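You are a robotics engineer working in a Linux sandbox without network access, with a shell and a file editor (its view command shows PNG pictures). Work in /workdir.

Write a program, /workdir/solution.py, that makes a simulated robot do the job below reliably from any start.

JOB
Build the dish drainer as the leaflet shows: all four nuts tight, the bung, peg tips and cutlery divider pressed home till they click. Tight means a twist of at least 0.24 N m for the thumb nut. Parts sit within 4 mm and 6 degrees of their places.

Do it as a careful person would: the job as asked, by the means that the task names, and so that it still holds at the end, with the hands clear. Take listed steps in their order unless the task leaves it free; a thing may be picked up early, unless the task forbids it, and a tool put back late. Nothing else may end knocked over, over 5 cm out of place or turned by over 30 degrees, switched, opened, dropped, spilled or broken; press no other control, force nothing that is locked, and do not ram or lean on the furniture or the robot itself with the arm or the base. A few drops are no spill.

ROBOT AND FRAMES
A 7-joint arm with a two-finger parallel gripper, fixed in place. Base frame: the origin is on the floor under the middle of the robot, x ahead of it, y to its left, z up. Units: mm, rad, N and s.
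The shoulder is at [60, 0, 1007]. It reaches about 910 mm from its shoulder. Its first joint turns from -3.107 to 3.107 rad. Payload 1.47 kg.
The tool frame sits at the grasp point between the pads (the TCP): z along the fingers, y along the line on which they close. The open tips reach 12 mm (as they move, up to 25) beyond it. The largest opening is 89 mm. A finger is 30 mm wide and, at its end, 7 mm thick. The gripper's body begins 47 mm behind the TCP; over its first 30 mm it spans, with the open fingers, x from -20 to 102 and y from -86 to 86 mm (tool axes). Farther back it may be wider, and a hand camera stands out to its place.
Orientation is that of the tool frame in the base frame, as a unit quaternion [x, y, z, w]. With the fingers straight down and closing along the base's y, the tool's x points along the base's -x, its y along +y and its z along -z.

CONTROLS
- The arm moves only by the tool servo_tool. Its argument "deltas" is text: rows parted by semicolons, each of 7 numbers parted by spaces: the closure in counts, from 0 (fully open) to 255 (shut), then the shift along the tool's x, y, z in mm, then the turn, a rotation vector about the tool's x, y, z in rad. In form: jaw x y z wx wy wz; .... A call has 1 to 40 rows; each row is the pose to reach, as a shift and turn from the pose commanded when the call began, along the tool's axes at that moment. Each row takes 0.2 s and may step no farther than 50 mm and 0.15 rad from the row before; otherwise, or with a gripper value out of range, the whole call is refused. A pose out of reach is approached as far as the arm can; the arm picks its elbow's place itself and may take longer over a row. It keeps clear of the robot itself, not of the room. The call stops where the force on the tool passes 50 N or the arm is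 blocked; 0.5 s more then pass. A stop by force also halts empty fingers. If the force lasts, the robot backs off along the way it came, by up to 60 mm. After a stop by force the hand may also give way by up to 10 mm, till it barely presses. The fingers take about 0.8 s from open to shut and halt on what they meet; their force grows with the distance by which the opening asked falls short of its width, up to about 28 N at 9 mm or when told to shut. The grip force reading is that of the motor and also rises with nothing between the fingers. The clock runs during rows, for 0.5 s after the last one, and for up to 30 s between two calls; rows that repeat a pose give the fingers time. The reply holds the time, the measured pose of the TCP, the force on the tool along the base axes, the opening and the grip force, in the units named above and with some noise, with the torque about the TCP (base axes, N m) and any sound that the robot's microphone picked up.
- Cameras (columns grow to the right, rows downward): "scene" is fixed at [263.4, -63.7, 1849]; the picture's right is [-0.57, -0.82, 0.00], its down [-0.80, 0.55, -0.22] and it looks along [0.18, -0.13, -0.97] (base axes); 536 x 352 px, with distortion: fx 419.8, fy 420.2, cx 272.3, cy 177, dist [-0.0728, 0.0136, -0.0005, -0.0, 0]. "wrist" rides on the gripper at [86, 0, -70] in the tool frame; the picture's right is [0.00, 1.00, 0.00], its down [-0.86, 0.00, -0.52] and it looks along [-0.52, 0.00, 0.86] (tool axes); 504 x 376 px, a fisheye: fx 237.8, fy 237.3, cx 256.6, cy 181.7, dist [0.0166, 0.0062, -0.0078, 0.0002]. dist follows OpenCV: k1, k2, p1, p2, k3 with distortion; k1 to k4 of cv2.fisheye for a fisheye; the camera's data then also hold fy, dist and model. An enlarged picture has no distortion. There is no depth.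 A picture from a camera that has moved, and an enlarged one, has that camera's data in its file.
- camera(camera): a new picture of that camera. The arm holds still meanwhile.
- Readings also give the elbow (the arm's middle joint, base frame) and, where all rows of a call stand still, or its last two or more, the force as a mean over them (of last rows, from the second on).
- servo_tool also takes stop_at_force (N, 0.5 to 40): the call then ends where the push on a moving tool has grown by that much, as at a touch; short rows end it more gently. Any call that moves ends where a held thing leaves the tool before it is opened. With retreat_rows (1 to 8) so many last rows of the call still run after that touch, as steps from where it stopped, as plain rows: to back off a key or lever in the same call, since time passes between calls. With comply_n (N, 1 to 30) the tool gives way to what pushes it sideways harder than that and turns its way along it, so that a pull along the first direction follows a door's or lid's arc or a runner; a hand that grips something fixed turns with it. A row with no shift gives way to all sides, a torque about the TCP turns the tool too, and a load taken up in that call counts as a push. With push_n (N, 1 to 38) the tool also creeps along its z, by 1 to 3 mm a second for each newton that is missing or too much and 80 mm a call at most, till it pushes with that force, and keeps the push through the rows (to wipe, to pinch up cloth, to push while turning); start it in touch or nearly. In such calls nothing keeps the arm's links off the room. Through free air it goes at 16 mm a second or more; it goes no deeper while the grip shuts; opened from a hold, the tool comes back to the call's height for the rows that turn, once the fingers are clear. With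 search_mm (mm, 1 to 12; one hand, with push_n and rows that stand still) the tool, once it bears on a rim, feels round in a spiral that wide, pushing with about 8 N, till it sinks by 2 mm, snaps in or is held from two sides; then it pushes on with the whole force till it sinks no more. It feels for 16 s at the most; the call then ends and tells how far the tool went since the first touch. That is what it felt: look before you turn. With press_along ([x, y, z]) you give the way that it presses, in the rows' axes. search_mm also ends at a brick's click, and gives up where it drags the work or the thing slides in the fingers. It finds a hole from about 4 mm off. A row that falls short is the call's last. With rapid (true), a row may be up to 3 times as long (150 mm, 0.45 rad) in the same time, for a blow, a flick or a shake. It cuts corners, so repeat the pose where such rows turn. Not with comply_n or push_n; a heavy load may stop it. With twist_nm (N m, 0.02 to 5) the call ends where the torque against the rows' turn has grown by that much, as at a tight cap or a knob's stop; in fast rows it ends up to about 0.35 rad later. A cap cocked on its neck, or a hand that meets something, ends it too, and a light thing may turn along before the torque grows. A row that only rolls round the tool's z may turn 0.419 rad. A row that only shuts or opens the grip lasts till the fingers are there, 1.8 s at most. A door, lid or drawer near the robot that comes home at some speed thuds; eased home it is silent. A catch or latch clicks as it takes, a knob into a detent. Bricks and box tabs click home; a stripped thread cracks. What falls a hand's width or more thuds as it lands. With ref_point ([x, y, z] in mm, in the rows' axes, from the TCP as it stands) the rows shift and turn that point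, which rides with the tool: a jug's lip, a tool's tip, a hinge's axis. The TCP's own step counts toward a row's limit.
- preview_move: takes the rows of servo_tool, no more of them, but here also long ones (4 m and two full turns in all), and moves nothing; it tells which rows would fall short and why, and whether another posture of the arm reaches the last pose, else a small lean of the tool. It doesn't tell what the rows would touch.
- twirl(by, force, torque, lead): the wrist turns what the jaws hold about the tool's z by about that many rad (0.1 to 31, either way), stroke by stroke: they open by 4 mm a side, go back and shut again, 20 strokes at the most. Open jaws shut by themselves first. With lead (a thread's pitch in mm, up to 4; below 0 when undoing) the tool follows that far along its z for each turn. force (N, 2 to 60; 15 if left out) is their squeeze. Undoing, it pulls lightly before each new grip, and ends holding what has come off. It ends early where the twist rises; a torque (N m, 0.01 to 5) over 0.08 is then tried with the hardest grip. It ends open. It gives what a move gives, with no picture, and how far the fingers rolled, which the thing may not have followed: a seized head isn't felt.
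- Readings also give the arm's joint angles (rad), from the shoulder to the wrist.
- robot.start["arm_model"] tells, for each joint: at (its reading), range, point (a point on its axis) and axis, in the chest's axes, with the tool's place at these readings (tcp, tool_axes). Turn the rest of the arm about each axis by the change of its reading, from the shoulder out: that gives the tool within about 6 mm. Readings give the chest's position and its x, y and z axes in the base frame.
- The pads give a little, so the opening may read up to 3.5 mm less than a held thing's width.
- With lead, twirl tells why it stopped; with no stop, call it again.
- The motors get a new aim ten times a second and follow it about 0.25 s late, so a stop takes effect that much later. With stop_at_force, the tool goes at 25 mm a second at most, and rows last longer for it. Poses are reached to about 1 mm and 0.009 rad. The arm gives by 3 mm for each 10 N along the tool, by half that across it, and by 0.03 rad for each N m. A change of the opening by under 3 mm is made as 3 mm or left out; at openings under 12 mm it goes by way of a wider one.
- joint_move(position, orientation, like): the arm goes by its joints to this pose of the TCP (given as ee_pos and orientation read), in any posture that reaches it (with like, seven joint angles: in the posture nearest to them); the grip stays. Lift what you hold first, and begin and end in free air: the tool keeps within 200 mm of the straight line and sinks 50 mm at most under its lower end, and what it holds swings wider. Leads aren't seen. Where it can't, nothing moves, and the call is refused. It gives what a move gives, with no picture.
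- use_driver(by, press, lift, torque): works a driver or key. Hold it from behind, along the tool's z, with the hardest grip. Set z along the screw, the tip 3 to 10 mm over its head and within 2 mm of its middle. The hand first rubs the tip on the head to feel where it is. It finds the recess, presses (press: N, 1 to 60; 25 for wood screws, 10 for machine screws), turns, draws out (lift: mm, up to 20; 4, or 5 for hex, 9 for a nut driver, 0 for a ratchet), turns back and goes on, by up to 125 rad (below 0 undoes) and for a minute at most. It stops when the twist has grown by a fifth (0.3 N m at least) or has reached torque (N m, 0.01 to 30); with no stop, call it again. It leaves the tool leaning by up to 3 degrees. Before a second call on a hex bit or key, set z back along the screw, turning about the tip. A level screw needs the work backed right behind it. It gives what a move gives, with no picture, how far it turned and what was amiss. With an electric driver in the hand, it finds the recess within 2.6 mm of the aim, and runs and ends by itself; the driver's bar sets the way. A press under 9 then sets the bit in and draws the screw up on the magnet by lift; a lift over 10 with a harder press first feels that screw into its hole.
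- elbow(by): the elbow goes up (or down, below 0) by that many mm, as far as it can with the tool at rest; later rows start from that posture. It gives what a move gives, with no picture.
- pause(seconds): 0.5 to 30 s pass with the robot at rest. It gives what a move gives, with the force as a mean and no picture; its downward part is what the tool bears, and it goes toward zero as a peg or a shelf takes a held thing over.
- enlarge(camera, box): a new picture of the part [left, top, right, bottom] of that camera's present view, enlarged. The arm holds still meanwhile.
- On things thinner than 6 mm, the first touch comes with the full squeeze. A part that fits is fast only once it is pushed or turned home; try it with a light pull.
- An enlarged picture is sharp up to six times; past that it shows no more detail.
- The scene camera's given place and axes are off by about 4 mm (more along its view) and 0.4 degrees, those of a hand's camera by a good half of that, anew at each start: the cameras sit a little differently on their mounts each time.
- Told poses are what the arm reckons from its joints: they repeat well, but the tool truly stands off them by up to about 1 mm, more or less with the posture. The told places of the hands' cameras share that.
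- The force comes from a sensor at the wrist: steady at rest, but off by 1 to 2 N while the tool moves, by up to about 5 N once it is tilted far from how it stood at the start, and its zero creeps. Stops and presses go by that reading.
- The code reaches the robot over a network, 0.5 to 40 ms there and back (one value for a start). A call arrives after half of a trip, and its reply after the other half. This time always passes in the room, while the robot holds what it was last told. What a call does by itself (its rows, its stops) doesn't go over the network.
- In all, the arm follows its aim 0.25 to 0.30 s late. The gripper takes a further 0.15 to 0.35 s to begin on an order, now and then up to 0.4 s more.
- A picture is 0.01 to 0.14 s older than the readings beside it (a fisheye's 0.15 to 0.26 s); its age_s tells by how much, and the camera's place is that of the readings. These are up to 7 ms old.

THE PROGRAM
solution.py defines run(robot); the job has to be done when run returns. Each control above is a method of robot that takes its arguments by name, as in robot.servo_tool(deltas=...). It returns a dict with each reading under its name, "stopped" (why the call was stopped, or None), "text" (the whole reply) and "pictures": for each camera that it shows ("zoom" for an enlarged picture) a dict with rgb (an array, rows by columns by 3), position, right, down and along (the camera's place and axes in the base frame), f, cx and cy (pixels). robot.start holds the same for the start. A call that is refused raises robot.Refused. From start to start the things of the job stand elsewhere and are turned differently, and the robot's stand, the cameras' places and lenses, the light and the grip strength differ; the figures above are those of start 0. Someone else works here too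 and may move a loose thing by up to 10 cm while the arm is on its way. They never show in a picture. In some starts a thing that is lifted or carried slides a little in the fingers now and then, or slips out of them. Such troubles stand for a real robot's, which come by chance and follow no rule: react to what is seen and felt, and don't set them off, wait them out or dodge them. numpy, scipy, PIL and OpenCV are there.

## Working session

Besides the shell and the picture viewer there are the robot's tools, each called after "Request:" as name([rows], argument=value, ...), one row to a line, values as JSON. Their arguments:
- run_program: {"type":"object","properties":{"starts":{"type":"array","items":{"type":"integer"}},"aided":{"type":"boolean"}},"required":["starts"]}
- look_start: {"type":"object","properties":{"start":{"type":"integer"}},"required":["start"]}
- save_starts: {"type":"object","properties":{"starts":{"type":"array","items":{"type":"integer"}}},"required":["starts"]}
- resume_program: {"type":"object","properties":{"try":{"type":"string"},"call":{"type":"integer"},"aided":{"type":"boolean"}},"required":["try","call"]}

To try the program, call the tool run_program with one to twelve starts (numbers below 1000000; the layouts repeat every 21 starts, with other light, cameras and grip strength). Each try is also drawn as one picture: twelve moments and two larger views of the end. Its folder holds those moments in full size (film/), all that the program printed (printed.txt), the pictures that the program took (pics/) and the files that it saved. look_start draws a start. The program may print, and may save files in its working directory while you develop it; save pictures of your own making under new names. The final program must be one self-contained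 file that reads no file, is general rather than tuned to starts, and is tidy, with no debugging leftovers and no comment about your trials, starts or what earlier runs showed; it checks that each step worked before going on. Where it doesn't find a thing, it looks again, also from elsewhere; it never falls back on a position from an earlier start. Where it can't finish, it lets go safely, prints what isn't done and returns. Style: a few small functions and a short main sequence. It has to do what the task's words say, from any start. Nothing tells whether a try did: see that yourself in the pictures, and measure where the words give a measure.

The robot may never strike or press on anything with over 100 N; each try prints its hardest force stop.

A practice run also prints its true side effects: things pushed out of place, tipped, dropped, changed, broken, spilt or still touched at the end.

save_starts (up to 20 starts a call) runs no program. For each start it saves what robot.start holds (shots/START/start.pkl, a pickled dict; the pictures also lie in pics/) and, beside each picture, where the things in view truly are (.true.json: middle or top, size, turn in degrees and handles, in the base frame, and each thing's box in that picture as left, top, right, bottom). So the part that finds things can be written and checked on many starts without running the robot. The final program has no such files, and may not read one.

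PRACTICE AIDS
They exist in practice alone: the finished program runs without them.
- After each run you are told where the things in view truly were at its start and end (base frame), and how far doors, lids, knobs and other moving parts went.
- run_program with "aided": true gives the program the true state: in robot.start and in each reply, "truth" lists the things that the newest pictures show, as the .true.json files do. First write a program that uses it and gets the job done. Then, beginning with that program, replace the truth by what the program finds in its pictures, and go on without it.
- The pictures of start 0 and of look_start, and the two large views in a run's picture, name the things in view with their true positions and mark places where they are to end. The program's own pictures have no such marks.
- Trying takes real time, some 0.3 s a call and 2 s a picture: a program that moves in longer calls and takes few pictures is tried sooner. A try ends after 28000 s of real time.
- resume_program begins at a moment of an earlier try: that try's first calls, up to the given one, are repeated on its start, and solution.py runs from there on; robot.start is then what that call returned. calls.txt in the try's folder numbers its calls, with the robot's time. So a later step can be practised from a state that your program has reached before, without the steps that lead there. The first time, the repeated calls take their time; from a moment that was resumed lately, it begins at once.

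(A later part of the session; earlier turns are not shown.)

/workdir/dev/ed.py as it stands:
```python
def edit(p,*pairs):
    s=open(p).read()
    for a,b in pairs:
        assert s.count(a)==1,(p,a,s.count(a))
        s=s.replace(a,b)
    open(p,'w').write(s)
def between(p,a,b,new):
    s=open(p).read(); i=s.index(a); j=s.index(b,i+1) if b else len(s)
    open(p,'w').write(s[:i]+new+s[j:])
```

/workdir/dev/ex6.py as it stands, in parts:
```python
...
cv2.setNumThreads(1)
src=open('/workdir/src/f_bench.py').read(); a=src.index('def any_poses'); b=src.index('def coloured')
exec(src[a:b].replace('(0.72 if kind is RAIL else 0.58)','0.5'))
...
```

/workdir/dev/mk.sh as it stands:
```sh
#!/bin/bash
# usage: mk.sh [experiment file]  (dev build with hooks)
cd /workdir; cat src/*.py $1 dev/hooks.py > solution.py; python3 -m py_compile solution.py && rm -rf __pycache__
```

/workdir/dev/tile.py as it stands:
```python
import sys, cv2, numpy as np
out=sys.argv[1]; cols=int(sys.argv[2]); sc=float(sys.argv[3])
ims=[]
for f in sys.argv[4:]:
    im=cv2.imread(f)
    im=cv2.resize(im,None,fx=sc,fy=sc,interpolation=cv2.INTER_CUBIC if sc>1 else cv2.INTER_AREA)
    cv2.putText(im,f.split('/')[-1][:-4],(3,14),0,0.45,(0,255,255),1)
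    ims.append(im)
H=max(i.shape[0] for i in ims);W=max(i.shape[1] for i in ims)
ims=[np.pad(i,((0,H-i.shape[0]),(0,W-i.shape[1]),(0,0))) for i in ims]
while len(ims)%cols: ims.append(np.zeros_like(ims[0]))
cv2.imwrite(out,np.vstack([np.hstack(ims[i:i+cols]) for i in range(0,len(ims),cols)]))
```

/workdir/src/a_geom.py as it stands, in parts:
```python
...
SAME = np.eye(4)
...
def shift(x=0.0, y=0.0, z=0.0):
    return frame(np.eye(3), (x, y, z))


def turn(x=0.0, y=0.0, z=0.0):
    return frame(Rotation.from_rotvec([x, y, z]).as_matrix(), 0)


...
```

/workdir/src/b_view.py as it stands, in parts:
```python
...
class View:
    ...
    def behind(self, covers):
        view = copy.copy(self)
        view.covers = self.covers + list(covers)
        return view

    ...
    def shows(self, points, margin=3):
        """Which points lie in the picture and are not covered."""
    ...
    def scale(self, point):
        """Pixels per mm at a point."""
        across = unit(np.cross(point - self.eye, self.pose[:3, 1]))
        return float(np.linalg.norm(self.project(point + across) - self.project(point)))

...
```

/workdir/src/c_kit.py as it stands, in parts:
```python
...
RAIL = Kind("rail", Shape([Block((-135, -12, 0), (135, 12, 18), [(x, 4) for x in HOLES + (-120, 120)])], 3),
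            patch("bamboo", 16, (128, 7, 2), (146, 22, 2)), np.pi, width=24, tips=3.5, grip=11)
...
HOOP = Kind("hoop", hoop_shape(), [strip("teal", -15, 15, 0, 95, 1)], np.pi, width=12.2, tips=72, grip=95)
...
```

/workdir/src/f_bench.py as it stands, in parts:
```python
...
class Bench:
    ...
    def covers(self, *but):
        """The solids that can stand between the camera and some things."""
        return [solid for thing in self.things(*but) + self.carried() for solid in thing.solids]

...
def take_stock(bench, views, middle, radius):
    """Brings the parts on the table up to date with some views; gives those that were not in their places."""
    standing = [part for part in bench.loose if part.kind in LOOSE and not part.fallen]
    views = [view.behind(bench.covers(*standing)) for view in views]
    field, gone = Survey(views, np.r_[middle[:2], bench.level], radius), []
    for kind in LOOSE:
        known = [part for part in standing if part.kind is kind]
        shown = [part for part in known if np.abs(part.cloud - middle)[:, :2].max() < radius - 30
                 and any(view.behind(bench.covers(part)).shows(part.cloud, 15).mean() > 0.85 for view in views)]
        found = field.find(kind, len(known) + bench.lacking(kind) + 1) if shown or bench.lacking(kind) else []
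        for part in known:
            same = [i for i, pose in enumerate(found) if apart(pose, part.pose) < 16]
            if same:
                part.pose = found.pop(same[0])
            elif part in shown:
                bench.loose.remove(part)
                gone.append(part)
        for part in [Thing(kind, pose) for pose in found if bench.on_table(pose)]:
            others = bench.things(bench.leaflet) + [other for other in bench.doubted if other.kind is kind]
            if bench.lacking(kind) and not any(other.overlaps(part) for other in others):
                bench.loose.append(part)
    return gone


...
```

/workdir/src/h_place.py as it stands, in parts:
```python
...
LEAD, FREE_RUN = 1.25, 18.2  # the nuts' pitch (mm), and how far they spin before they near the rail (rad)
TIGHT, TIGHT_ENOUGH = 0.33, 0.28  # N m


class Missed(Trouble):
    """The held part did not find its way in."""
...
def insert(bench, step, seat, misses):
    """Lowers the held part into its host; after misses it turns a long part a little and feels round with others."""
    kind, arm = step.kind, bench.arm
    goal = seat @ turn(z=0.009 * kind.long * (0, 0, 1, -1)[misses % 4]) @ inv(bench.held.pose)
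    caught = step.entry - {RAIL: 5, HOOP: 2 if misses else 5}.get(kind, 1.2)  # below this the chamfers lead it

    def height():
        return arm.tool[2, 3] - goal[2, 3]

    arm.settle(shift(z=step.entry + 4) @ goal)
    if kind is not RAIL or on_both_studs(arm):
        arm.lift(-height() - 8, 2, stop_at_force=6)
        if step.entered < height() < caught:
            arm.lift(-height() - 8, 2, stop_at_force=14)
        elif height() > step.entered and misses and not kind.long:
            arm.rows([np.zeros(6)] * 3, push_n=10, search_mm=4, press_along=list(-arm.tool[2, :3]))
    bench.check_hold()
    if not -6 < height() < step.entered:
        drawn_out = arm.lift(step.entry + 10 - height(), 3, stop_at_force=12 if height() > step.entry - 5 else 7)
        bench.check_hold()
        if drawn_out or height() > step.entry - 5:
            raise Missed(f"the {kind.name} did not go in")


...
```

View /tmp/t.png

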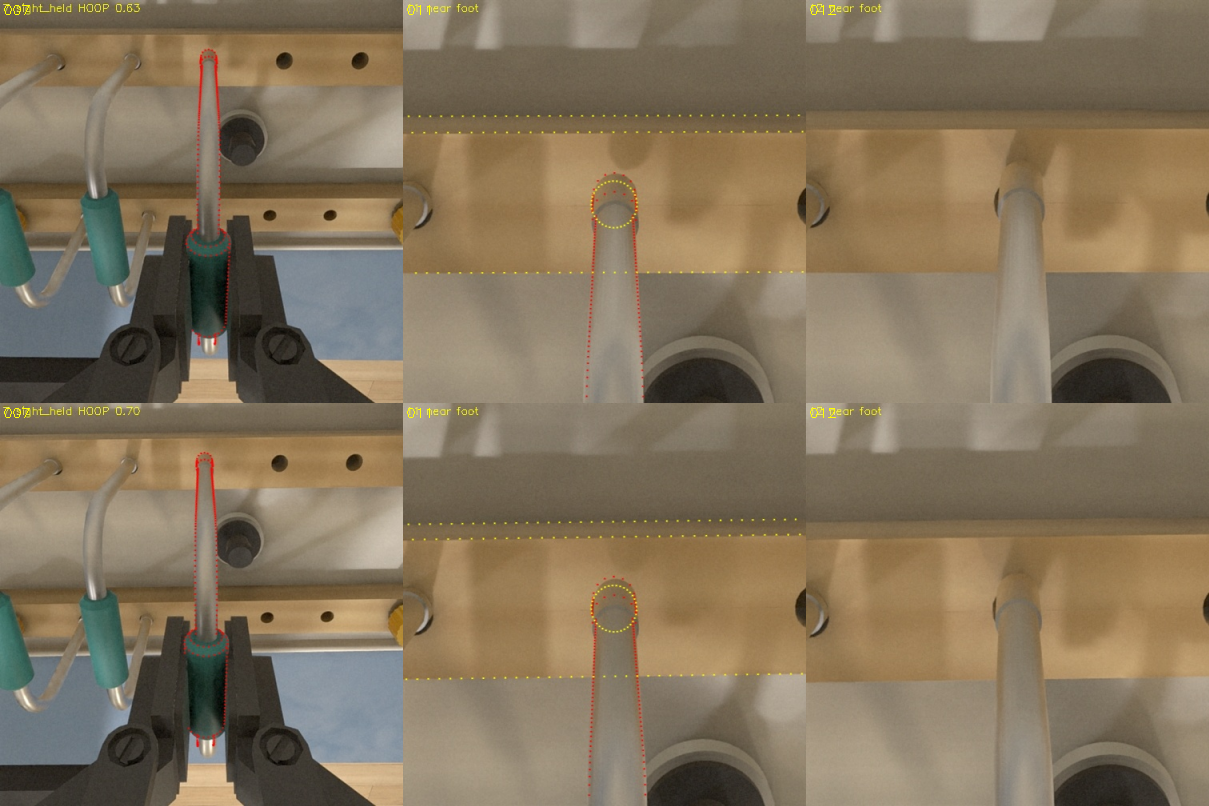

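```bash
cd /workdir; python - <<'E'
exec(open('dev/ed.py').read())
edit('src/h_place.py',
("""TIGHT, TIGHT_ENOUGH = 0.33, 0.28  # N m
""","""TIGHT, TIGHT_ENOUGH = 0.33, 0.28  # N m
# How a long part is offered after each miss: shifted or turned in the way that the camera judges worst.
OFFERS = {RAIL: [turn(z=angle) for angle in (0, 0, 0.009, -0.009)], HOOP: [shift(x) for x in (0, 0, 2, -2, 0, 4, -4)]}
"""),
('''    """Lowers the held part into its host; after misses it turns a long part a little and feels round with others."""
    kind, arm = step.kind, bench.arm
    goal = seat @ turn(z=0.009 * kind.long * (0, 0, 1, -1)[misses % 4]) @ inv(bench.held.pose)
''','''    """Lowers the held part into its host; after misses it offers a long part anew and feels round with others."""
    kind, arm, offers = step.kind, bench.arm, OFFERS.get(step.kind, [SAME])
    goal = seat @ offers[misses % len(offers)] @ inv(bench.held.pose)
'''))
E
for d in runs/046_start*; do echo "$d snaps $(grep -c 'heard: snap' $d/out.txt) $(grep TWIST $d/out.txt | awk '{printf "%s ",$NF}')"; done
grep -n -E "PRINT|EXAMINE|COLOUR|stock|STATE step 1[5-8]|chose tip" runs/046_start103/out.txt | cut -c1-170 | tail -42
```

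```text
runs/046_start100 snaps 5 0.35 0.38 0.34 0.35 
runs/046_start101 snaps 0 
runs/046_start102 snaps 5 0.40 0.35 0.38 0.34 
runs/046_start103 snaps 5 0.40 0.38 0.40 0.36 
runs/046_start104 snaps 5 0.37 0.36 0.36 0.36 
runs/046_start86 snaps 5 0.41 0.40 0.34 0.34 
runs/046_start92 snaps 5 0.36 0.37 0.38 0.35 
runs/046_start95 snaps 5 0.34 0.35 0.43 0.35 
runs/046_start96 snaps 5 0.35 0.35 0.36 0.35 
runs/046_start97 snaps 5 0.41 0.37 0.39 0.40 
runs/046_start98 snaps 5 0.37 0.35 0.35 0.36 
runs/046_start99 snaps 5 0.35 0.34 0.35 0.42 
10:[13 17]    stock gone [] lack [] [1, 2, 3, 4] 5.9s
32:[32 60]    stock gone [] lack [] [9] 0.4s
68:[61 95]    stock gone [] lack [] [17] 0.6s
104:[88 131]    stock gone [] lack [] [27] 0.5s
109:[91 134] PRINT trying again: the rail is not as it was
115:[98 141]    stock gone [('tip', [383.0, -230.0])] lack ['tip'] [29, 30] 4.0s
119:[101 149]    stock gone [] lack [] [31] 0.4s
155:[128 194]    stock gone [] lack [] [41] 0.2s
224:[189 290]    stock gone [] lack [] [49] 0.4s
296:[253 382]    stock gone [] lack [] [57] 0.2s
365:[314 470]    stock gone [] lack [] [65] 0.3s
429:[369 556]    stock gone [] lack [] [74] 0.1s
463:[395 599]    stock gone [] lack [] [83] 0.1s
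498:[422 642]    stock gone [] lack [] [92] 0.1s
532:[448 684]    stock gone [] lack [] [101] 0.1s
565:[473 723]    stock gone [] lack [] [110] 0.1s
599:[499 764]    stock gone [] lack [] [119] 0.1s
633:[525 806]    stock gone [] lack [] [128] 0.1s
666:[550 846]    stock gone [] lack [] [137] 0.1s
693:[571 877] STATE step 15 tip
694:[571 877]    chose tip [ 305. -201.  740.] polar [317.07   0.1    0.     0.  ] at [ 0.  0. 28.] 2.7s
698:[575 885]    stock gone [] lack [] [145] 0.2s
699:[575 885]    chose tip [ 305. -201.  740.] polar [317.43   0.1    0.    -0.  ] at [ 0.  0. 28.] 2.7s
728:[599 923] STATE step 16 tip
729:[599 923]    chose tip [ 409. -397.  740.] polar [528.43  -0.06   0.     0.  ] at [ 0.  0. 28.] 2.1s
733:[603 930]    stock gone [] lack [] [153] 0.3s
734:[603 930]    chose tip [ 409. -397.  740.] polar [528.68  -0.06  -0.     0.  ] at [ 0.  0. 28.] 2.3s
763:[627 965] STATE step 17 tip
764:[627 965]    chose tip [428. 392. 740.] polar [538.34  -2.07   0.    -0.3 ] at [ 2. -0. 31.] 1.2s
768:[631 974]    stock gone [('tip', [428.0, 392.0])] lack ['tip'] [161] 0.5s
773:[637 982]    stock gone [] lack ['tip'] [162, 163] 2.0s
870:[645 993]    EXAMINE tip [ 478. -176.] None 18.1s ('-0.12', [256, 257])
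871:[645 993] PRINT trying again: no tip is to be seen
886:[665 1036]    stock gone [] lack ['tip'] [258, 259, 260, 261, 262, 263] 1.0s
887:[665 1036] PRINT trying again: no tip is to be seen
900:[683 1056]    stock gone [] lack [] [264, 265, 266, 267, 268, 269] 3.2s
901:[683 1056]    chose tip [ 384. -229.  740.] polar [396.22   0.69   0.    -0.  ] at [ 0.  0. 28.] 1.2s
904:[686 1064]    stock gone [] lack [] [270] 0.1s
905:[686 1064]    chose tip [ 384. -229.  740.] polar [396.57   0.69   0.    -0.  ] at [ 0.  0. 28.] 1.0s
933:[709 1095] STATE step 18 cup
938:[713 1101]    stock gone [] lack [] [278] 0.2s
970:[738 1146]    stock gone [] lack [] [286] 0.6s
```

```bash
cd /workdir; sed -n '104,119p' runs/046_start103/out.txt | grep -v -E "pause" | cut -c1-170; python dev/tile.py /tmp/t.png 3 0.8 runs/046_start103/fits/{028,029,030,031,161}.jpg runs/046_start103/fits/256.jpg
```

```text
[88 131]    stock gone [] lack [] [27] 0.5s
[88 131]    chose rail [533. 277. 740.] polar [547.82   0.72  -0.     0.  ] at [-0. -0. 28.] 0.3s
[89 133]    servo 5 163 0.153 -0.217 96.9 0.0011 -0.0007 -0.0014  > 532.8 277.4 792.6 F 0.1 -0.1 0.0 T 0.0 w 32.4 J0.6,0.5,-0.1,1.9,0.1,0.7,0.7
[91 134]    fit confirm RAIL [28] 0.15 at [578.84 277.83 739.9 ] d [46.25  0.77  0.  ] [ 0.   0.  -1.9] 0.2s
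[91 134] PRINT trying again: the rail is not as it was
[92 136]    servo 3 163 0.0693 0.111 -97.2 -0 0 -0  > 532.4 276.8 890.1 F 0.1 0.1 -0.1 T 0.01 w 32.4 J0.7,0.3,-0.1,1.8,0.1,1.0,0.7
[93 138]    servo 7 0 -49 118 -150 0.133 0.428 -0.585  > 461.4 170.8 1039.0 F -0.4 0.0 -0.3 T -0.01 w 88.6 J0.6,-0.5,-0.2,2.4,-0.2,0.7,0.1
[96 140]    servo 4 0 -12.7 -110 -6.16 0.109 -0.0003 -0.231  > 405.0 267.2 1040.0 F -0.1 0.1 -0.2 T -0.01 w 88.6 J0.8,-0.5,-0.1,2.4,-0.1,0.7,0.1
[98 141]    stock gone [('tip', [383.0, -230.0])] lack ['tip'] [29, 30] 4.0s
[98 141]    chose rail [628. 299. 740.] polar [641.32   0.67   0.    -0.  ] at [-0. -0. 28.] 0.3s
[99 148]    servo 9 163 112 111 219 -0.186 -0.416 0.831  > 628.0 297.7 889.1 F 0.5 0.2 -0.2 T 0.0 w 32.0 J0.6,0.7,-0.2,1.3,0.1,1.2,0.6
[101 149]    stock gone [] lack [] [31] 0.4s
```

View /tmp/t.png

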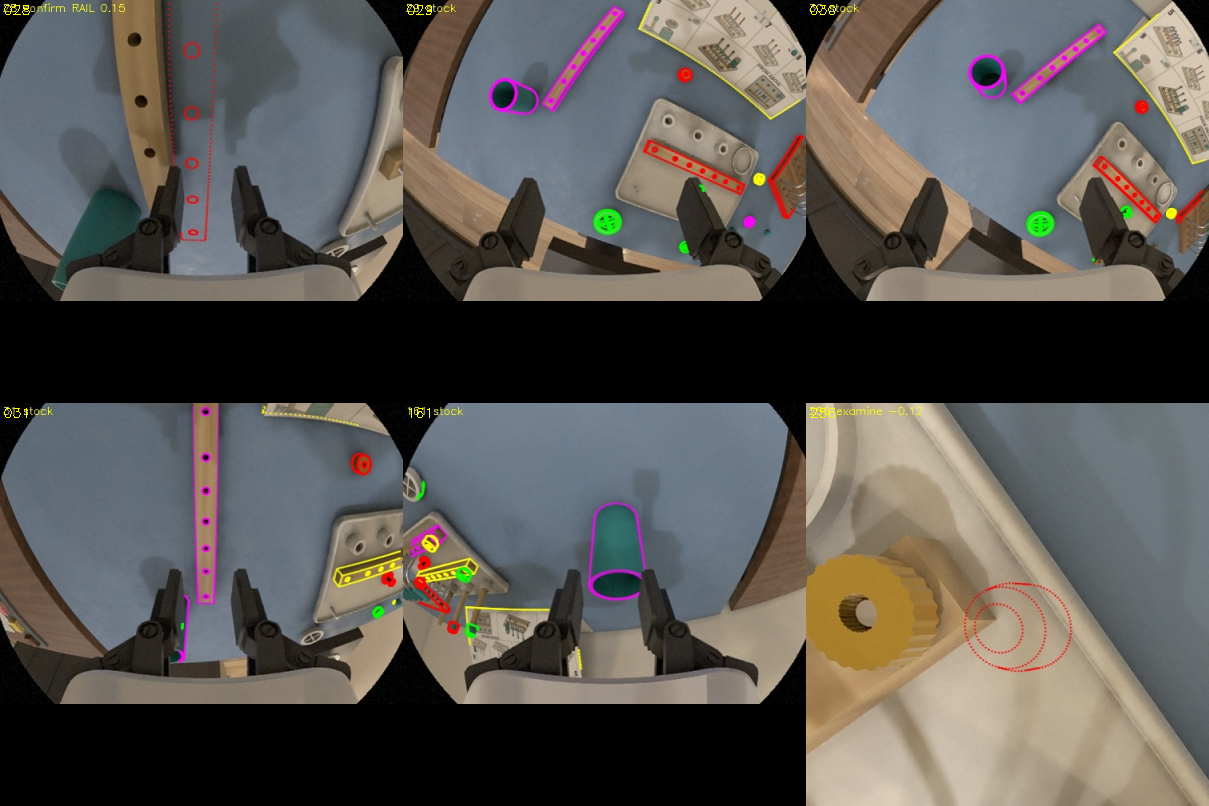

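```bash
cd /workdir; python - <<'E'
exec(open('dev/ed.py').read())
edit('src/f_bench.py',
("""                 and any(view.behind(bench.covers(part)).shows(part.cloud, 15).mean() > 0.85 for view in views)]
""","""                 and any(view.behind(bench.covers(part)).shows(part.cloud, 15).mean() > 0.85
                         for view in views if view.scale(part.pose[:3, 3]) > 0.52)]
"""))
E
bash dev/mk.sh; cat src/*.py | awk 'length>120' | wc -l; ls runs/046_start103/film; cp -r src backup/src_051
```

```text
0
00_0s.png
01_44s.png
02_87s.png
03_130s.png
04_193s.png
05_267s.png
06_412s.png
07_578s.png
08_754s.png
09_881s.png
10_1032s.png
11_1186s.png
```

Request:
run_program(starts=[101,105,106,107,108,109,110,111,112,113,114,115])

```text
start 101: the program ran to its end; ended at 1265 s after 813 calls; force stops 0; side effects: none; picture: runs/051_start101/film.png
truly, at the start (base frame, mm): dish drainer base middle [454.0, -186.0, 761.0], turned -89.0 degrees; bamboo rail middle [422.0, 5.0, 749.0], turned 0.0 degrees; bamboo rail middle [381.0, 95.0, 749.0], turned 3.0 degrees; plate hoop middle [384.0, -495.0, 795.0], turned -88.0 degrees; plate hoop middle [385.0, -531.0, 795.0], turned -88.0 degrees; plate hoop middle [387.0, -567.0, 795.0], turned -88.0 degrees; plate hoop middle [388.0, -598.0, 795.0], turned -88.0 degrees; plate hoop middle [390.0, -639.0, 795.0], turned -88.0 degrees; glass peg middle [484.0, -500.0, 801.0], turned -88.0 degrees; glass peg middle [487.0, -560.0, 801.0], turned -88.0 degrees; glass peg middle [489.0, -620.0, 801.0], turned -88.0 degrees; cutlery cup middle [537.0, 180.0, 790.0], turned -70.0 degrees; drain bung middle [237.0, -687.0, 753.0], turned -8.0 degrees; thumb nut middle [250.0, -97.0, 748.0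], turned -95.0 degrees; thumb nut middle [247.0, -256.0, 748.0], turned 44.0 degrees; thumb nut middle [262.0, -149.0, 748.0], turned 78.0 degrees
truly, at the end (base frame, mm): dish drainer base middle [454.0, -186.0, 761.0], turned -89.0 degrees; bamboo rail middle [466.0, -186.0, 762.0], turned -89.0 degrees; bamboo rail middle [376.0, -188.0, 762.0], turned -88.0 degrees; plate hoop middle [420.0, -150.0, 804.0], turned -89.0 degrees; plate hoop middle [420.0, -115.0, 804.0], turned -89.0 degrees; plate hoop middle [422.0, -222.0, 804.0], turned -89.0 degrees; plate hoop middle [421.0, -185.0, 804.0], turned -89.0 degrees; plate hoop middle [423.0, -257.0, 804.0], turned 91.0 degrees; glass peg middle [525.0, -66.0, 810.0], turned -44.0 degrees; glass peg middle [527.0, -138.0, 810.0], turned -73.0 degrees; glass peg middle [529.0, -210.0, 810.0], turned -89.0 degrees; cutlery cup middle [532.0, -291.0, 803.0], turned -143.0 degrees; drain bung middle [421.0, -205.0, 767.0], turned 38.0 degrees; thumb nut middle [373.0, -68.0, 779.0], turned -87.0 degrees; thumb nut middle [379.0, -308.0, 779.0], turned 9.0 degrees; thumb nut middle [463.0, -65.0, 779.0], turned 102.0 degrees
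trying again: the nut did not go in
trying again: the hoop has moved in the fingers
trying again: the hoop did not go in
trying again: the hoop did not go in
trying again: the hoop did not go in
trying again: the hoop did not go in
trying again: the hoop did not go in

start 105: the program ran to its end; ended at 1203 s after 762 calls; force stops 0; side effects: none; picture: runs/051_start105/film.png
truly, at the start (base frame, mm): dish drainer base middle [542.0, -187.0, 761.0], turned -86.0 degrees; bamboo rail middle [521.0, 47.0, 749.0], turned 11.0 degrees; bamboo rail middle [595.0, 145.0, 749.0], turned 177.0 degrees; plate hoop middle [491.0, -449.0, 795.0], turned -91.0 degrees; plate hoop middle [490.0, -485.0, 795.0], turned -91.0 degrees; plate hoop middle [489.0, -521.0, 795.0], turned -91.0 degrees; plate hoop middle [489.0, -553.0, 795.0], turned -91.0 degrees; plate hoop middle [488.0, -593.0, 795.0], turned -91.0 degrees; glass peg middle [590.0, -461.0, 801.0], turned -91.0 degrees; glass peg middle [589.0, -521.0, 801.0], turned -91.0 degrees; glass peg middle [588.0, -581.0, 801.0], turned -91.0 degrees; cutlery cup middle [586.0, 233.0, 790.0], turned -13.0 degrees; drain bung middle [273.0, -30.0, 753.0], turned 136.0 degrees; thumb nut middle [339.0, -70.0, 748.0], turned -116.0 degrees; thumb nut middle [330.0, -369.0, 748.0], turned -27.0 degrees; thumb nut middle [328.0, -174.0, 748.0], turned -103.0 degrees
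truly, at the end (base frame, mm): dish drainer base middle [540.0, -188.0, 761.0], turned -86.0 degrees; bamboo rail middle [553.0, -187.0, 762.0], turned -86.0 degrees; bamboo rail middle [463.0, -193.0, 762.0], turned -86.0 degrees; plate hoop middle [506.0, -154.0, 804.0], turned -86.0 degrees; plate hoop middle [503.0, -118.0, 804.0], turned -86.0 degrees; plate hoop middle [508.0, -193.0, 804.0], turned -86.0 degrees; plate hoop middle [510.0, -226.0, 804.0], turned 94.0 degrees; plate hoop middle [512.0, -259.0, 804.0], turned 94.0 degrees; glass peg middle [606.0, -65.0, 810.0], turned -41.0 degrees; glass peg middle [612.0, -137.0, 810.0], turned -101.0 degrees; glass peg middle [617.0, -208.0, 810.0], turned -101.0 degrees; cutlery cup middle [622.0, -288.0, 803.0], turned -84.0 degrees; drain bung middle [509.0, -208.0, 767.0], turned 125.0 degrees; thumb nut middle [454.0, -73.0, 779.0], turned -121.0 degrees; thumb nut middle [471.0, -313.0, 779.0], turned -16.0 degrees; thumb nut middle [544.0, -67.0, 779.0], turned -91.0 degrees
trying again: the nut did not go in
trying again: the tip is not as it was

start 106: the program ran to its end; ended at 1157 s after 753 calls; force stops 0; side effects: none; picture: runs/051_start106/film.png
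truly, at the start (base frame, mm): dish drainer base middle [427.0, 306.0, 761.0], turned -52.0 degrees; bamboo rail middle [324.0, 508.0, 749.0], turned 40.0 degrees; bamboo rail middle [270.0, 563.0, 749.0], turned 36.0 degrees; plate hoop middle [600.0, 113.0, 795.0], turned -50.0 degrees; plate hoop middle [623.0, 85.0, 795.0], turned -50.0 degrees; plate hoop middle [647.0, 58.0, 795.0], turned -50.0 degrees; plate hoop middle [667.0, 34.0, 795.0], turned -50.0 degrees; plate hoop middle [693.0, 3.0, 795.0], turned -50.0 degrees; glass peg middle [683.0, 170.0, 801.0], turned -50.0 degrees; glass peg middle [721.0, 124.0, 801.0], turned -50.0 degrees; glass peg middle [760.0, 79.0, 801.0], turned -50.0 degrees; cutlery cup middle [256.0, 673.0, 790.0], turned 19.0 degrees; drain bung middle [432.0, 63.0, 753.0], turned 75.0 degrees; thumb nut middle [168.0, 429.0, 748.0], turned -139.0 degrees; thumb nut middle [78.0, 457.0, 748.0], turned 83.0 degrees; thumb nut middle [516.0, -21.0, 748.0], turned 11.0 degrees
truly, at the end (base frame, mm): dish drainer base middle [427.0, 305.0, 761.0], turned -52.0 degrees; bamboo rail middle [436.0, 312.0, 762.0], turned -52.0 degrees; bamboo rail middle [365.0, 257.0, 762.0], turned 128.0 degrees; plate hoop middle [401.0, 285.0, 804.0], turned -52.0 degrees; plate hoop middle [378.0, 313.0, 804.0], turned -52.0 degrees; plate hoop middle [445.0, 228.0, 804.0], turned -52.0 degrees; plate hoop middle [422.0, 256.0, 804.0], turned -52.0 degrees; plate hoop middle [357.0, 342.0, 804.0], turned -52.0 degrees; glass peg middle [414.0, 444.0, 810.0], turned 23.0 degrees; glass peg middle [458.0, 387.0, 810.0], turned 56.0 degrees; glass peg middle [502.0, 330.0, 810.0], turned -22.0 degrees; cutlery cup middle [550.0, 267.0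, 803.0], turned -63.0 degrees; drain bung middle [412.0, 270.0, 767.0], turned 128.0 degrees; thumb nut middle [363.0, 407.0, 779.0], turned -166.0 degrees; thumb nut middle [291.0, 352.0, 779.0], turned 39.0 degrees; thumb nut middle [510.0, 217.0, 779.0], turned 43.0 degrees
trying again: the nut slipped out of the fingers
trying again: the divider slipped out of the fingers

start 107: the program ran to its end; ended at 1321 s after 792 calls; force stops 1, the hardest at 62 N; side effects: none; picture: runs/051_start107/film.png
truly, at the start (base frame, mm): dish drainer base middle [530.0, -153.0, 761.0], turned -86.0 degrees; bamboo rail middle [523.0, 65.0, 749.0], turned 179.0 degrees; bamboo rail middle [529.0, 131.0, 749.0], turned 3.0 degrees; plate hoop middle [482.0, -430.0, 795.0], turned -84.0 degrees; plate hoop middle [486.0, -466.0, 795.0], turned -84.0 degrees; plate hoop middle [490.0, -502.0, 795.0], turned -84.0 degrees; plate hoop middle [493.0, -533.0, 795.0], turned -84.0 degrees; plate hoop middle [497.0, -574.0, 795.0], turned -84.0 degrees; glass peg middle [583.0, -430.0, 801.0], turned -84.0 degrees; glass peg middle [589.0, -489.0, 801.0], turned -84.0 degrees; glass peg middle [595.0, -549.0, 801.0], turned -84.0 degrees; cutlery cup middle [505.0, 305.0, 790.0], turned -157.0 degrees; drain bung middle [373.0, -148.0, 753.0], turned -84.0 degrees; thumb nut middle [314.0, 155.0, 748.0], turned -136.0 degrees; thumb nut middle [365.0, -434.0, 748.0], turned -35.0 degrees; thumb nut middle [359.0, -265.0, 748.0], turned 164.0 degrees
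truly, at the end (base frame, mm): dish drainer base middle [530.0, -153.0, 761.0], turned -86.0 degrees; bamboo rail middle [541.0, -153.0, 762.0], turned 94.0 degrees; bamboo rail middle [452.0, -158.0, 762.0], turned -86.0 degrees; plate hoop middle [494.0, -120.0, 804.0], turned -86.0 degrees; plate hoop middle [492.0, -84.0, 804.0], turned -86.0 degrees; plate hoop middle [497.0, -155.0, 804.0], turned -86.0 degrees; plate hoop middle [499.0, -193.0, 804.0], turned -87.0 degrees; plate hoop middle [501.0, -225.0, 804.0], turned 93.0 degrees; glass peg middle [596.0, -31.0, 810.0], turned -27.0 degrees; glass peg middle [601.0, -102.0, 810.0], turned -86.0 degrees; glass peg middle [606.0, -174.0, 810.0], turned -102.0 degrees; cutlery cup middle [610.0, -254.0, 803.0], turned 131.0 degrees; drain bung middle [498.0, -173.0, 767.0], turned -94.0 degrees; thumb nut middle [444.0, -39.0, 779.0], turned 176.0 degrees; thumb nut middle [549.0, -272.0, 779.0], turned 97.0 degrees; thumb nut middle [534.0, -33.0, 779.0], turned -155.0 degrees
trying again: the bung is out of reach or hemmed in
trying again: the arm did not get to its goal
trying again: no bung is to be seen

start 108: the program ran to its end; ended at 1429 s after 977 calls; force stops 0; side effects: dr tip2 on the floor; picture: runs/051_start108/film.png
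truly, at the start (base frame, mm): dish drainer base middle [506.0, 443.0, 761.0], turned -48.0 degrees; bamboo rail middle [330.0, 550.0, 749.0], turned 45.0 degrees; bamboo rail middle [273.0, 573.0, 749.0], turned 43.0 degrees; plate hoop middle [658.0, 183.0, 795.0], turned -37.0 degrees; plate hoop middle [687.0, 161.0, 795.0], turned -37.0 degrees; plate hoop middle [715.0, 139.0, 795.0], turned -37.0 degrees; plate hoop middle [740.0, 120.0, 795.0], turned -37.0 degrees; plate hoop middle [773.0, 96.0, 795.0], turned -37.0 degrees; glass peg middle [726.0, 256.0, 801.0], turned -37.0 degrees; glass peg middle [774.0, 220.0, 801.0], turned -37.0 degrees; glass peg middle [822.0, 184.0, 801.0], turned -37.0 degrees; cutlery cup middle [74.0, 697.0, 790.0], turned 0.0 degrees; drain bung middle [633.0, 38.0, 753.0], turned -166.0 degrees; thumb nut middle [424.0, 267.0, 748.0], turned -132.0 degrees; thumb nut middle [278.0, 382.0, 748.0], turned 55.0 degrees; thumb nut middle [344.0, 386.0, 748.0], turned 173.0 degrees
truly, at the end (base frame, mm): dish drainer base middle [506.0, 443.0, 761.0], turned -48.0 degrees; bamboo rail middle [449.0, 391.0, 762.0], turned 132.0 degrees; bamboo rail middle [515.0, 451.0, 762.0], turned 132.0 degrees; plate hoop middle [458.0, 447.0, 804.0], turned -48.0 degrees; plate hoop middle [434.0, 474.0, 804.0], turned -48.0 degrees; plate hoop middle [482.0, 421.0, 804.0], turned -48.0 degrees; plate hoop middle [506.0, 394.0, 804.0], turned -48.0 degrees; plate hoop middle [531.0, 368.0, 804.0], turned 132.0 degrees; glass peg middle [482.0, 580.0, 810.0], turned 12.0 degrees; glass peg middle [531.0, 527.0, 810.0], turned 26.0 degrees; glass peg middle [579.0, 474.0, 810.0], turned 12.0 degrees; cutlery cup middle [74.0,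 697.0, 790.0], turned 0.0 degrees; drain bung middle [494.0, 407.0, 767.0], turned -3.0 degrees; thumb nut middle [596.0, 362.0, 779.0], turned -124.0 degrees; thumb nut middle [434.0, 540.0, 779.0], turned 47.0 degrees; thumb nut middle [368.0, 479.0, 779.0], turned 177.0 degrees
trying again: the rail did not go in
trying again: the tip slipped out of the fingers
trying again: no tip is to be seen
trying again: no tip is to be seen
trying again: no tip is to be seen
trying again: no tip is to be seen
trying again: no tip is to be seen
trying again: no tip is to be seen
trying again: no tip is to be seen
trying again: no tip is to be seen
trying again: no tip is to be seen
trying again: no tip is to be seen
trying again: no tip is to be seen
trying again: no tip is to be seen
trying again: no tip is to be seen
trying again: no tip is to be seen
trying again: no tip is to be seen
trying again: no tip is to be seen
trying again: no tip is to be seen
trying again: no tip is to be seen
trying again: no tip is to be seen
trying again: no tip is to be seen
stopped: the tip could not be fitted; not done: tip, cup, divider

start 109: the program ran to its end; ended at 1164 s after 752 calls; force stops 0; side effects: none; picture: runs/051_start109/film.png
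truly, at the start (base frame, mm): dish drainer base middle [417.0, 325.0, 761.0], turned -45.0 degrees; bamboo rail middle [307.0, 674.0, 749.0], turned 39.0 degrees; bamboo rail middle [233.0, 434.0, 749.0], turned 42.0 degrees; plate hoop middle [605.0, 106.0, 795.0], turned -47.0 degrees; plate hoop middle [629.0, 80.0, 795.0], turned -47.0 degrees; plate hoop middle [654.0, 53.0, 795.0], turned -47.0 degrees; plate hoop middle [675.0, 30.0, 795.0], turned -47.0 degrees; plate hoop middle [703.0, 0.0, 795.0], turned -47.0 degrees; glass peg middle [685.0, 167.0, 801.0], turned -47.0 degrees; glass peg middle [725.0, 123.0, 801.0], turned -47.0 degrees; glass peg middle [766.0, 79.0, 801.0], turned -47.0 degrees; cutlery cup middle [57.0, 452.0, 790.0], turned -100.0 degrees; drain bung middle [487.0, 9.0, 753.0], turned 157.0 degrees; thumb nut middle [392.0, 99.0, 748.0], turned -83.0 degrees; thumb nut middle [194.0, 472.0, 748.0], turned -46.0 degrees; thumb nut middle [477.0, 99.0, 748.0], turned -50.0 degrees
truly, at the end (base frame, mm): dish drainer base middle [416.0, 324.0, 761.0], turned -46.0 degrees; bamboo rail middle [360.0, 270.0, 762.0], turned -46.0 degrees; bamboo rail middle [425.0, 332.0, 762.0], turned -46.0 degrees; plate hoop middle [393.0, 301.0, 804.0], turned -46.0 degrees; plate hoop middle [368.0, 327.0, 804.0], turned -46.0 degrees; plate hoop middle [443.0, 250.0, 804.0], turned -46.0 degrees; plate hoop middle [418.0, 275.0, 804.0], turned -46.0 degrees; plate hoop middle [343.0, 353.0, 804.0], turned -46.0 degrees; glass peg middle [438.0, 409.0, 810.0], turned 30.0 degrees; glass peg middle [387.0, 460.0, 810.0], turned 29.0 degrees; glass peg middle [488.0, 357.0, 810.0], turned -16.0 degrees; cutlery cup middle [544.0, 300.0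, 803.0], turned 154.0 degrees; drain bung middle [405.0, 288.0, 767.0], turned -144.0 degrees; thumb nut middle [277.0, 355.0, 779.0], turned -46.0 degrees; thumb nut middle [341.0, 418.0, 779.0], turned -68.0 degrees; thumb nut middle [445.0, 184.0, 779.0], turned -58.0 degrees

start 110: the program ran to its end; ended at 1101 s after 721 calls; force stops 0; side effects: none; picture: runs/051_start110/film.png
truly, at the start (base frame, mm): dish drainer base middle [534.0, 296.0, 761.0], turned -52.0 degrees; bamboo rail middle [308.0, 372.0, 749.0], turned 52.0 degrees; bamboo rail middle [269.0, 431.0, 749.0], turned 46.0 degrees; plate hoop middle [618.0, 64.0, 795.0], turned -49.0 degrees; plate hoop middle [642.0, 37.0, 795.0], turned -49.0 degrees; plate hoop middle [665.0, 9.0, 795.0], turned -49.0 degrees; plate hoop middle [686.0, -14.0, 795.0], turned -49.0 degrees; plate hoop middle [712.0, -45.0, 795.0], turned -49.0 degrees; glass peg middle [700.0, 122.0, 801.0], turned -49.0 degrees; glass peg middle [739.0, 76.0, 801.0], turned -49.0 degrees; glass peg middle [779.0, 31.0, 801.0], turned -49.0 degrees; cutlery cup middle [327.0, 584.0, 790.0], turned -145.0 degrees; drain bung middle [463.0, 73.0, 753.0], turned -95.0 degrees; thumb nut middle [176.0, 435.0, 748.0], turned -132.0 degrees; thumb nut middle [393.0, 163.0, 748.0], turned -83.0 degrees; thumb nut middle [574.0, -64.0, 748.0], turned -113.0 degrees
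truly, at the end (base frame, mm): dish drainer base middle [534.0, 296.0, 761.0], turned -52.0 degrees; bamboo rail middle [543.0, 303.0, 762.0], turned -52.0 degrees; bamboo rail middle [472.0, 247.0, 762.0], turned 128.0 degrees; plate hoop middle [509.0, 274.0, 804.0], turned -51.0 degrees; plate hoop middle [485.0, 303.0, 804.0], turned -51.0 degrees; plate hoop middle [552.0, 219.0, 804.0], turned -52.0 degrees; plate hoop middle [529.0, 247.0, 804.0], turned -51.0 degrees; plate hoop middle [463.0, 331.0, 804.0], turned -52.0 degrees; glass peg middle [564.0, 378.0, 810.0], turned -67.0 degrees; glass peg middle [520.0, 434.0, 810.0], turned 8.0 degrees; glass peg middle [608.0, 322.0, 810.0], turned -7.0 degrees; cutlery cup middle [657.0, 260.0, 803.0], turned 149.0 degrees; drain bung middle [519.0, 261.0, 767.0], turned -87.0 degrees; thumb nut middle [547.0, 153.0, 779.0], turned 170.0 degrees; thumb nut middle [469.0, 397.0, 779.0], turned -81.0 degrees; thumb nut middle [618.0, 209.0, 779.0], turned 41.0 degrees
trying again: the rail did not go in
trying again: the nut did not go in

start 111: the program ran to its end; ended at 1293 s after 880 calls; force stops 0; side effects: none; picture: runs/051_start111/film.png
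truly, at the start (base frame, mm): dish drainer base middle [537.0, 259.0, 761.0], turned -44.0 degrees; bamboo rail middle [450.0, 519.0, 749.0], turned -129.0 degrees; bamboo rail middle [313.0, 483.0, 749.0], turned 50.0 degrees; plate hoop middle [681.0, 90.0, 795.0], turned -43.0 degrees; plate hoop middle [707.0, 65.0, 795.0], turned -43.0 degrees; plate hoop middle [733.0, 41.0, 795.0], turned -43.0 degrees; plate hoop middle [756.0, 19.0, 795.0], turned -43.0 degrees; plate hoop middle [786.0, -9.0, 795.0], turned -43.0 degrees; glass peg middle [757.0, 156.0, 801.0], turned -43.0 degrees; glass peg middle [800.0, 115.0, 801.0], turned -43.0 degrees; glass peg middle [844.0, 74.0, 801.0], turned -43.0 degrees; cutlery cup middle [158.0, 619.0, 790.0], turned 95.0 degrees; drain bung middle [401.0, 130.0, 753.0], turned -14.0 degrees; thumb nut middle [340.0, 355.0, 748.0], turned -57.0 degrees; thumb nut middle [269.0, 223.0, 748.0], turned -62.0 degrees; thumb nut middle [629.0, -38.0, 748.0], turned 162.0 degrees
truly, at the end (base frame, mm): dish drainer base middle [536.0, 258.0, 761.0], turned -44.0 degrees; bamboo rail middle [545.0, 267.0, 762.0], turned 136.0 degrees; bamboo rail middle [481.0, 202.0, 762.0], turned -44.0 degrees; plate hoop middle [487.0, 260.0, 804.0], turned -44.0 degrees; plate hoop middle [461.0, 285.0, 804.0], turned -44.0 degrees; plate hoop middle [514.0, 233.0, 804.0], turned -44.0 degrees; plate hoop middle [537.0, 212.0, 804.0], turned 136.0 degrees; plate hoop middle [565.0, 185.0, 804.0], turned 136.0 degrees; glass peg middle [503.0, 394.0, 810.0], turned 2.0 degrees; glass peg middle [555.0, 344.0, 810.0], turned -59.0 degrees; glass peg middle [607.0, 294.0, 810.0], turned 16.0 degrees; cutlery cup middle [665.0,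 238.0, 803.0], turned 5.0 degrees; drain bung middle [526.0, 222.0, 767.0], turned 2.0 degrees; thumb nut middle [568.0, 119.0, 779.0], turned -99.0 degrees; thumb nut middle [396.0, 285.0, 779.0], turned -67.0 degrees; thumb nut middle [631.0, 183.0, 779.0], turned -66.0 degrees
trying again: the rail is not as it was
trying again: the nut did not go in
trying again: the nut did not go in
trying again: the nut did not go in
trying again: the nut did not go in
trying again: the nut did not go in
trying again: the nut did not go in
trying again: the nut did not go in
trying again: the nut did not go in

start 112: the program ran to its end; ended at 1100 s after 710 calls; force stops 0; side effects: none; picture: runs/051_start112/film.png
truly, at the start (base frame, mm): dish drainer base middle [414.0, 364.0, 761.0], turned -42.0 degrees; bamboo rail middle [262.0, 492.0, 749.0], turned 42.0 degrees; bamboo rail middle [217.0, 519.0, 749.0], turned 43.0 degrees; plate hoop middle [649.0, 217.0, 795.0], turned -47.0 degrees; plate hoop middle [674.0, 191.0, 795.0], turned -47.0 degrees; plate hoop middle [699.0, 165.0, 795.0], turned -47.0 degrees; plate hoop middle [721.0, 142.0, 795.0], turned -47.0 degrees; plate hoop middle [749.0, 113.0, 795.0], turned -47.0 degrees; glass peg middle [729.0, 279.0, 801.0], turned -47.0 degrees; glass peg middle [770.0, 235.0, 801.0], turned -47.0 degrees; glass peg middle [811.0, 192.0, 801.0], turned -47.0 degrees; cutlery cup middle [179.0, 670.0, 790.0], turned 63.0 degrees; drain bung middle [609.0, 270.0, 753.0], turned 49.0 degrees; thumb nut middle [213.0, 267.0, 748.0], turned 35.0 degrees; thumb nut middle [430.0, 113.0, 748.0], turned 34.0 degrees; thumb nut middle [257.0, 229.0, 748.0], turned 137.0 degrees
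truly, at the end (base frame, mm): dish drainer base middle [414.0, 363.0, 761.0], turned -42.0 degrees; bamboo rail middle [361.0, 305.0, 762.0], turned -42.0 degrees; bamboo rail middle [422.0, 372.0, 762.0], turned 138.0 degrees; plate hoop middle [365.0, 363.0, 804.0], turned -42.0 degrees; plate hoop middle [336.0, 389.0, 804.0], turned -42.0 degrees; plate hoop middle [393.0, 338.0, 804.0], turned -42.0 degrees; plate hoop middle [446.0, 289.0, 804.0], turned -42.0 degrees; plate hoop middle [418.0, 314.0, 804.0], turned -42.0 degrees; glass peg middle [376.0, 497.0, 810.0], turned 3.0 degrees; glass peg middle [429.0, 449.0, 810.0], turned 18.0 degrees; glass peg middle [483.0, 400.0, 810.0], turned 3.0 degrees; cutlery cup middle [542.0, 348.0, 803.0], turned -25.0 degrees; drain bung middle [405.0, 326.0, 767.0], turned -38.0 degrees; thumb nut middle [272.0, 385.0, 779.0], turned 31.0 degrees; thumb nut middle [511.0, 291.0, 779.0], turned 45.0 degrees; thumb nut middle [333.0, 452.0, 779.0], turned 151.0 degrees
trying again: the tip is not as it was

start 113: the program ran to its end; ended at 1132 s after 703 calls; force stops 0; side effects: none; picture: runs/051_start113/film.png
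truly, at the start (base frame, mm): dish drainer base middle [459.0, -183.0, 761.0], turned -89.0 degrees; bamboo rail middle [422.0, 5.0, 749.0], turned 0.0 degrees; bamboo rail middle [531.0, 55.0, 749.0], turned -175.0 degrees; plate hoop middle [416.0, -448.0, 795.0], turned -92.0 degrees; plate hoop middle [414.0, -484.0, 795.0], turned -92.0 degrees; plate hoop middle [413.0, -520.0, 795.0], turned -92.0 degrees; plate hoop middle [411.0, -551.0, 795.0], turned -92.0 degrees; plate hoop middle [410.0, -592.0, 795.0], turned -92.0 degrees; glass peg middle [515.0, -462.0, 801.0], turned -92.0 degrees; glass peg middle [513.0, -522.0, 801.0], turned -92.0 degrees; glass peg middle [510.0, -582.0, 801.0], turned -92.0 degrees; cutlery cup middle [473.0, 187.0, 790.0], turned 100.0 degrees; drain bung middle [239.0, -481.0, 753.0], turned -88.0 degrees; thumb nut middle [259.0, -314.0, 748.0], turned -94.0 degrees; thumb nut middle [294.0, 73.0, 748.0], turned 115.0 degrees; thumb nut middle [237.0, -234.0, 748.0], turned 104.0 degrees
truly, at the end (base frame, mm): dish drainer base middle [458.0, -183.0, 761.0], turned -89.0 degrees; bamboo rail middle [380.0, -184.0, 762.0], turned -89.0 degrees; bamboo rail middle [470.0, -183.0, 762.0], turned 91.0 degrees; plate hoop middle [425.0, -147.0, 804.0], turned -89.0 degrees; plate hoop middle [424.0, -110.0, 804.0], turned -89.0 degrees; plate hoop middle [427.0, -252.0, 804.0], turned -89.0 degrees; plate hoop middle [426.0, -219.0, 804.0], turned -89.0 degrees; plate hoop middle [425.0, -185.0, 804.0], turned -89.0 degrees; glass peg middle [531.0, -63.0, 810.0], turned -44.0 degrees; glass peg middle [532.0, -135.0, 810.0], turned -73.0 degrees; glass peg middle [534.0, -207.0, 810.0], turned -89.0 degrees; cutlery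 cup middle [535.0, -288.0, 803.0], turned 12.0 degrees; drain bung middle [426.0, -201.0, 767.0], turned -42.0 degrees; thumb nut middle [472.0, -302.0, 779.0], turned -70.0 degrees; thumb nut middle [378.0, -64.0, 779.0], turned 81.0 degrees; thumb nut middle [468.0, -62.0, 779.0], turned 144.0 degrees
trying again: the hoop has moved in the fingers
trying again: the hoop has moved in the fingers

start 114: the program ran to its end; ended at 1217 s after 776 calls; force stops 0; side effects: none; picture: runs/051_start114/film.png
truly, at the start (base frame, mm): dish drainer base middle [527.0, 320.0, 761.0], turned -49.0 degrees; bamboo rail middle [382.0, 463.0, 749.0], turned 47.0 degrees; bamboo rail middle [277.0, 471.0, 749.0], turned 38.0 degrees; plate hoop middle [623.0, 65.0, 795.0], turned -37.0 degrees; plate hoop middle [652.0, 44.0, 795.0], turned -37.0 degrees; plate hoop middle [680.0, 22.0, 795.0], turned -37.0 degrees; plate hoop middle [705.0, 3.0, 795.0], turned -37.0 degrees; plate hoop middle [738.0, -21.0, 795.0], turned -37.0 degrees; glass peg middle [691.0, 139.0, 801.0], turned -37.0 degrees; glass peg middle [739.0, 103.0, 801.0], turned -37.0 degrees; glass peg middle [787.0, 67.0, 801.0], turned -37.0 degrees; cutlery cup middle [191.0, 528.0, 790.0], turned 0.0 degrees; drain bung middle [609.0, -80.0, 753.0], turned 54.0 degrees; thumb nut middle [291.0, 281.0, 748.0], turned 80.0 degrees; thumb nut middle [459.0, 148.0, 748.0], turned -115.0 degrees; thumb nut middle [509.0, 82.0, 748.0], turned 56.0 degrees
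truly, at the end (base frame, mm): dish drainer base middle [527.0, 319.0, 761.0], turned -48.0 degrees; bamboo rail middle [536.0, 327.0, 762.0], turned -48.0 degrees; bamboo rail middle [468.0, 268.0, 762.0], turned 132.0 degrees; plate hoop middle [503.0, 297.0, 804.0], turned -48.0 degrees; plate hoop middle [478.0, 324.0, 804.0], turned -48.0 degrees; plate hoop middle [549.0, 244.0, 804.0], turned -48.0 degrees; plate hoop middle [526.0, 270.0, 804.0], turned -48.0 degrees; plate hoop middle [454.0, 351.0, 804.0], turned -49.0 degrees; glass peg middle [504.0, 457.0, 810.0], turned 11.0 degrees; glass peg middle [552.0, 403.0, 810.0], turned -33.0 degrees; glass peg middle [600.0, 349.0, 810.0], turned -3.0 degrees; cutlery cup middle [653.0, 289.0, 803.0], turned -92.0 degrees; drain bung middle [514.0, 283.0, 767.0], turned -159.0 degrees; thumb nut middle [456.0, 416.0, 779.0], turned 116.0 degrees; thumb nut middle [615.0, 237.0, 779.0], turned -124.0 degrees; thumb nut middle [548.0, 177.0, 779.0], turned 16.0 degrees

start 115: the program ran to its end; ended at 1112 s after 711 calls; force stops 1, the hardest at 50 N; side effects: none; picture: runs/051_start115/film.png
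truly, at the start (base frame, mm): dish drainer base middle [463.0, -190.0, 761.0], turned -87.0 degrees; bamboo rail middle [481.0, 3.0, 749.0], turned -1.0 degrees; bamboo rail middle [477.0, 107.0, 749.0], turned -6.0 degrees; plate hoop middle [393.0, -461.0, 795.0], turned -87.0 degrees; plate hoop middle [394.0, -497.0, 795.0], turned -87.0 degrees; plate hoop middle [396.0, -533.0, 795.0], turned -87.0 degrees; plate hoop middle [398.0, -564.0, 795.0], turned -87.0 degrees; plate hoop middle [400.0, -605.0, 795.0], turned -87.0 degrees; glass peg middle [493.0, -466.0, 801.0], turned -87.0 degrees; glass peg middle [496.0, -526.0, 801.0], turned -87.0 degrees; glass peg middle [499.0, -585.0, 801.0], turned -87.0 degrees; cutlery cup middle [423.0, 203.0, 790.0], turned -143.0 degrees; drain bung middle [397.0, -665.0, 753.0], turned -26.0 degrees; thumb nut middle [281.0, -165.0, 748.0], turned -163.0 degrees; thumb nut middle [300.0, -386.0, 748.0], turned -49.0 degrees; thumb nut middle [280.0, -60.0, 748.0], turned 33.0 degrees
truly, at the end (base frame, mm): dish drainer base middle [463.0, -190.0, 761.0], turned -87.0 degrees; bamboo rail middle [475.0, -190.0, 762.0], turned -87.0 degrees; bamboo rail middle [385.0, -194.0, 762.0], turned -87.0 degrees; plate hoop middle [428.0, -158.0, 804.0], turned -87.0 degrees; plate hoop middle [427.0, -120.0, 804.0], turned -87.0 degrees; plate hoop middle [430.0, -192.0, 804.0], turned -87.0 degrees; plate hoop middle [434.0, -264.0, 804.0], turned -87.0 degrees; plate hoop middle [433.0, -228.0, 804.0], turned -87.0 degrees; glass peg middle [535.0, -140.0, 810.0], turned -88.0 degrees; glass peg middle [531.0, -69.0, 810.0], turned -41.0 degrees; glass peg middle [539.0, -212.0, 810.0], turned -72.0 degrees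; cutlery cup middle [542.0, -291.0, 803.0], turned 137.0 degrees; drain bung middle [431.0, -210.0, 767.0], turned 37.0 degrees; thumb nut middle [391.0, -314.0, 779.0], turned 132.0 degrees; thumb nut middle [481.0, -309.0, 779.0], turned -6.0 degrees; thumb nut middle [379.0, -75.0, 779.0], turned 31.0 degrees
trying again: the bung is out of reach or hemmed in
trying again: the bung has moved in the fingers
trying again: the rail slipped out of the fingers
trying again: the hoop has moved in the fingers
```

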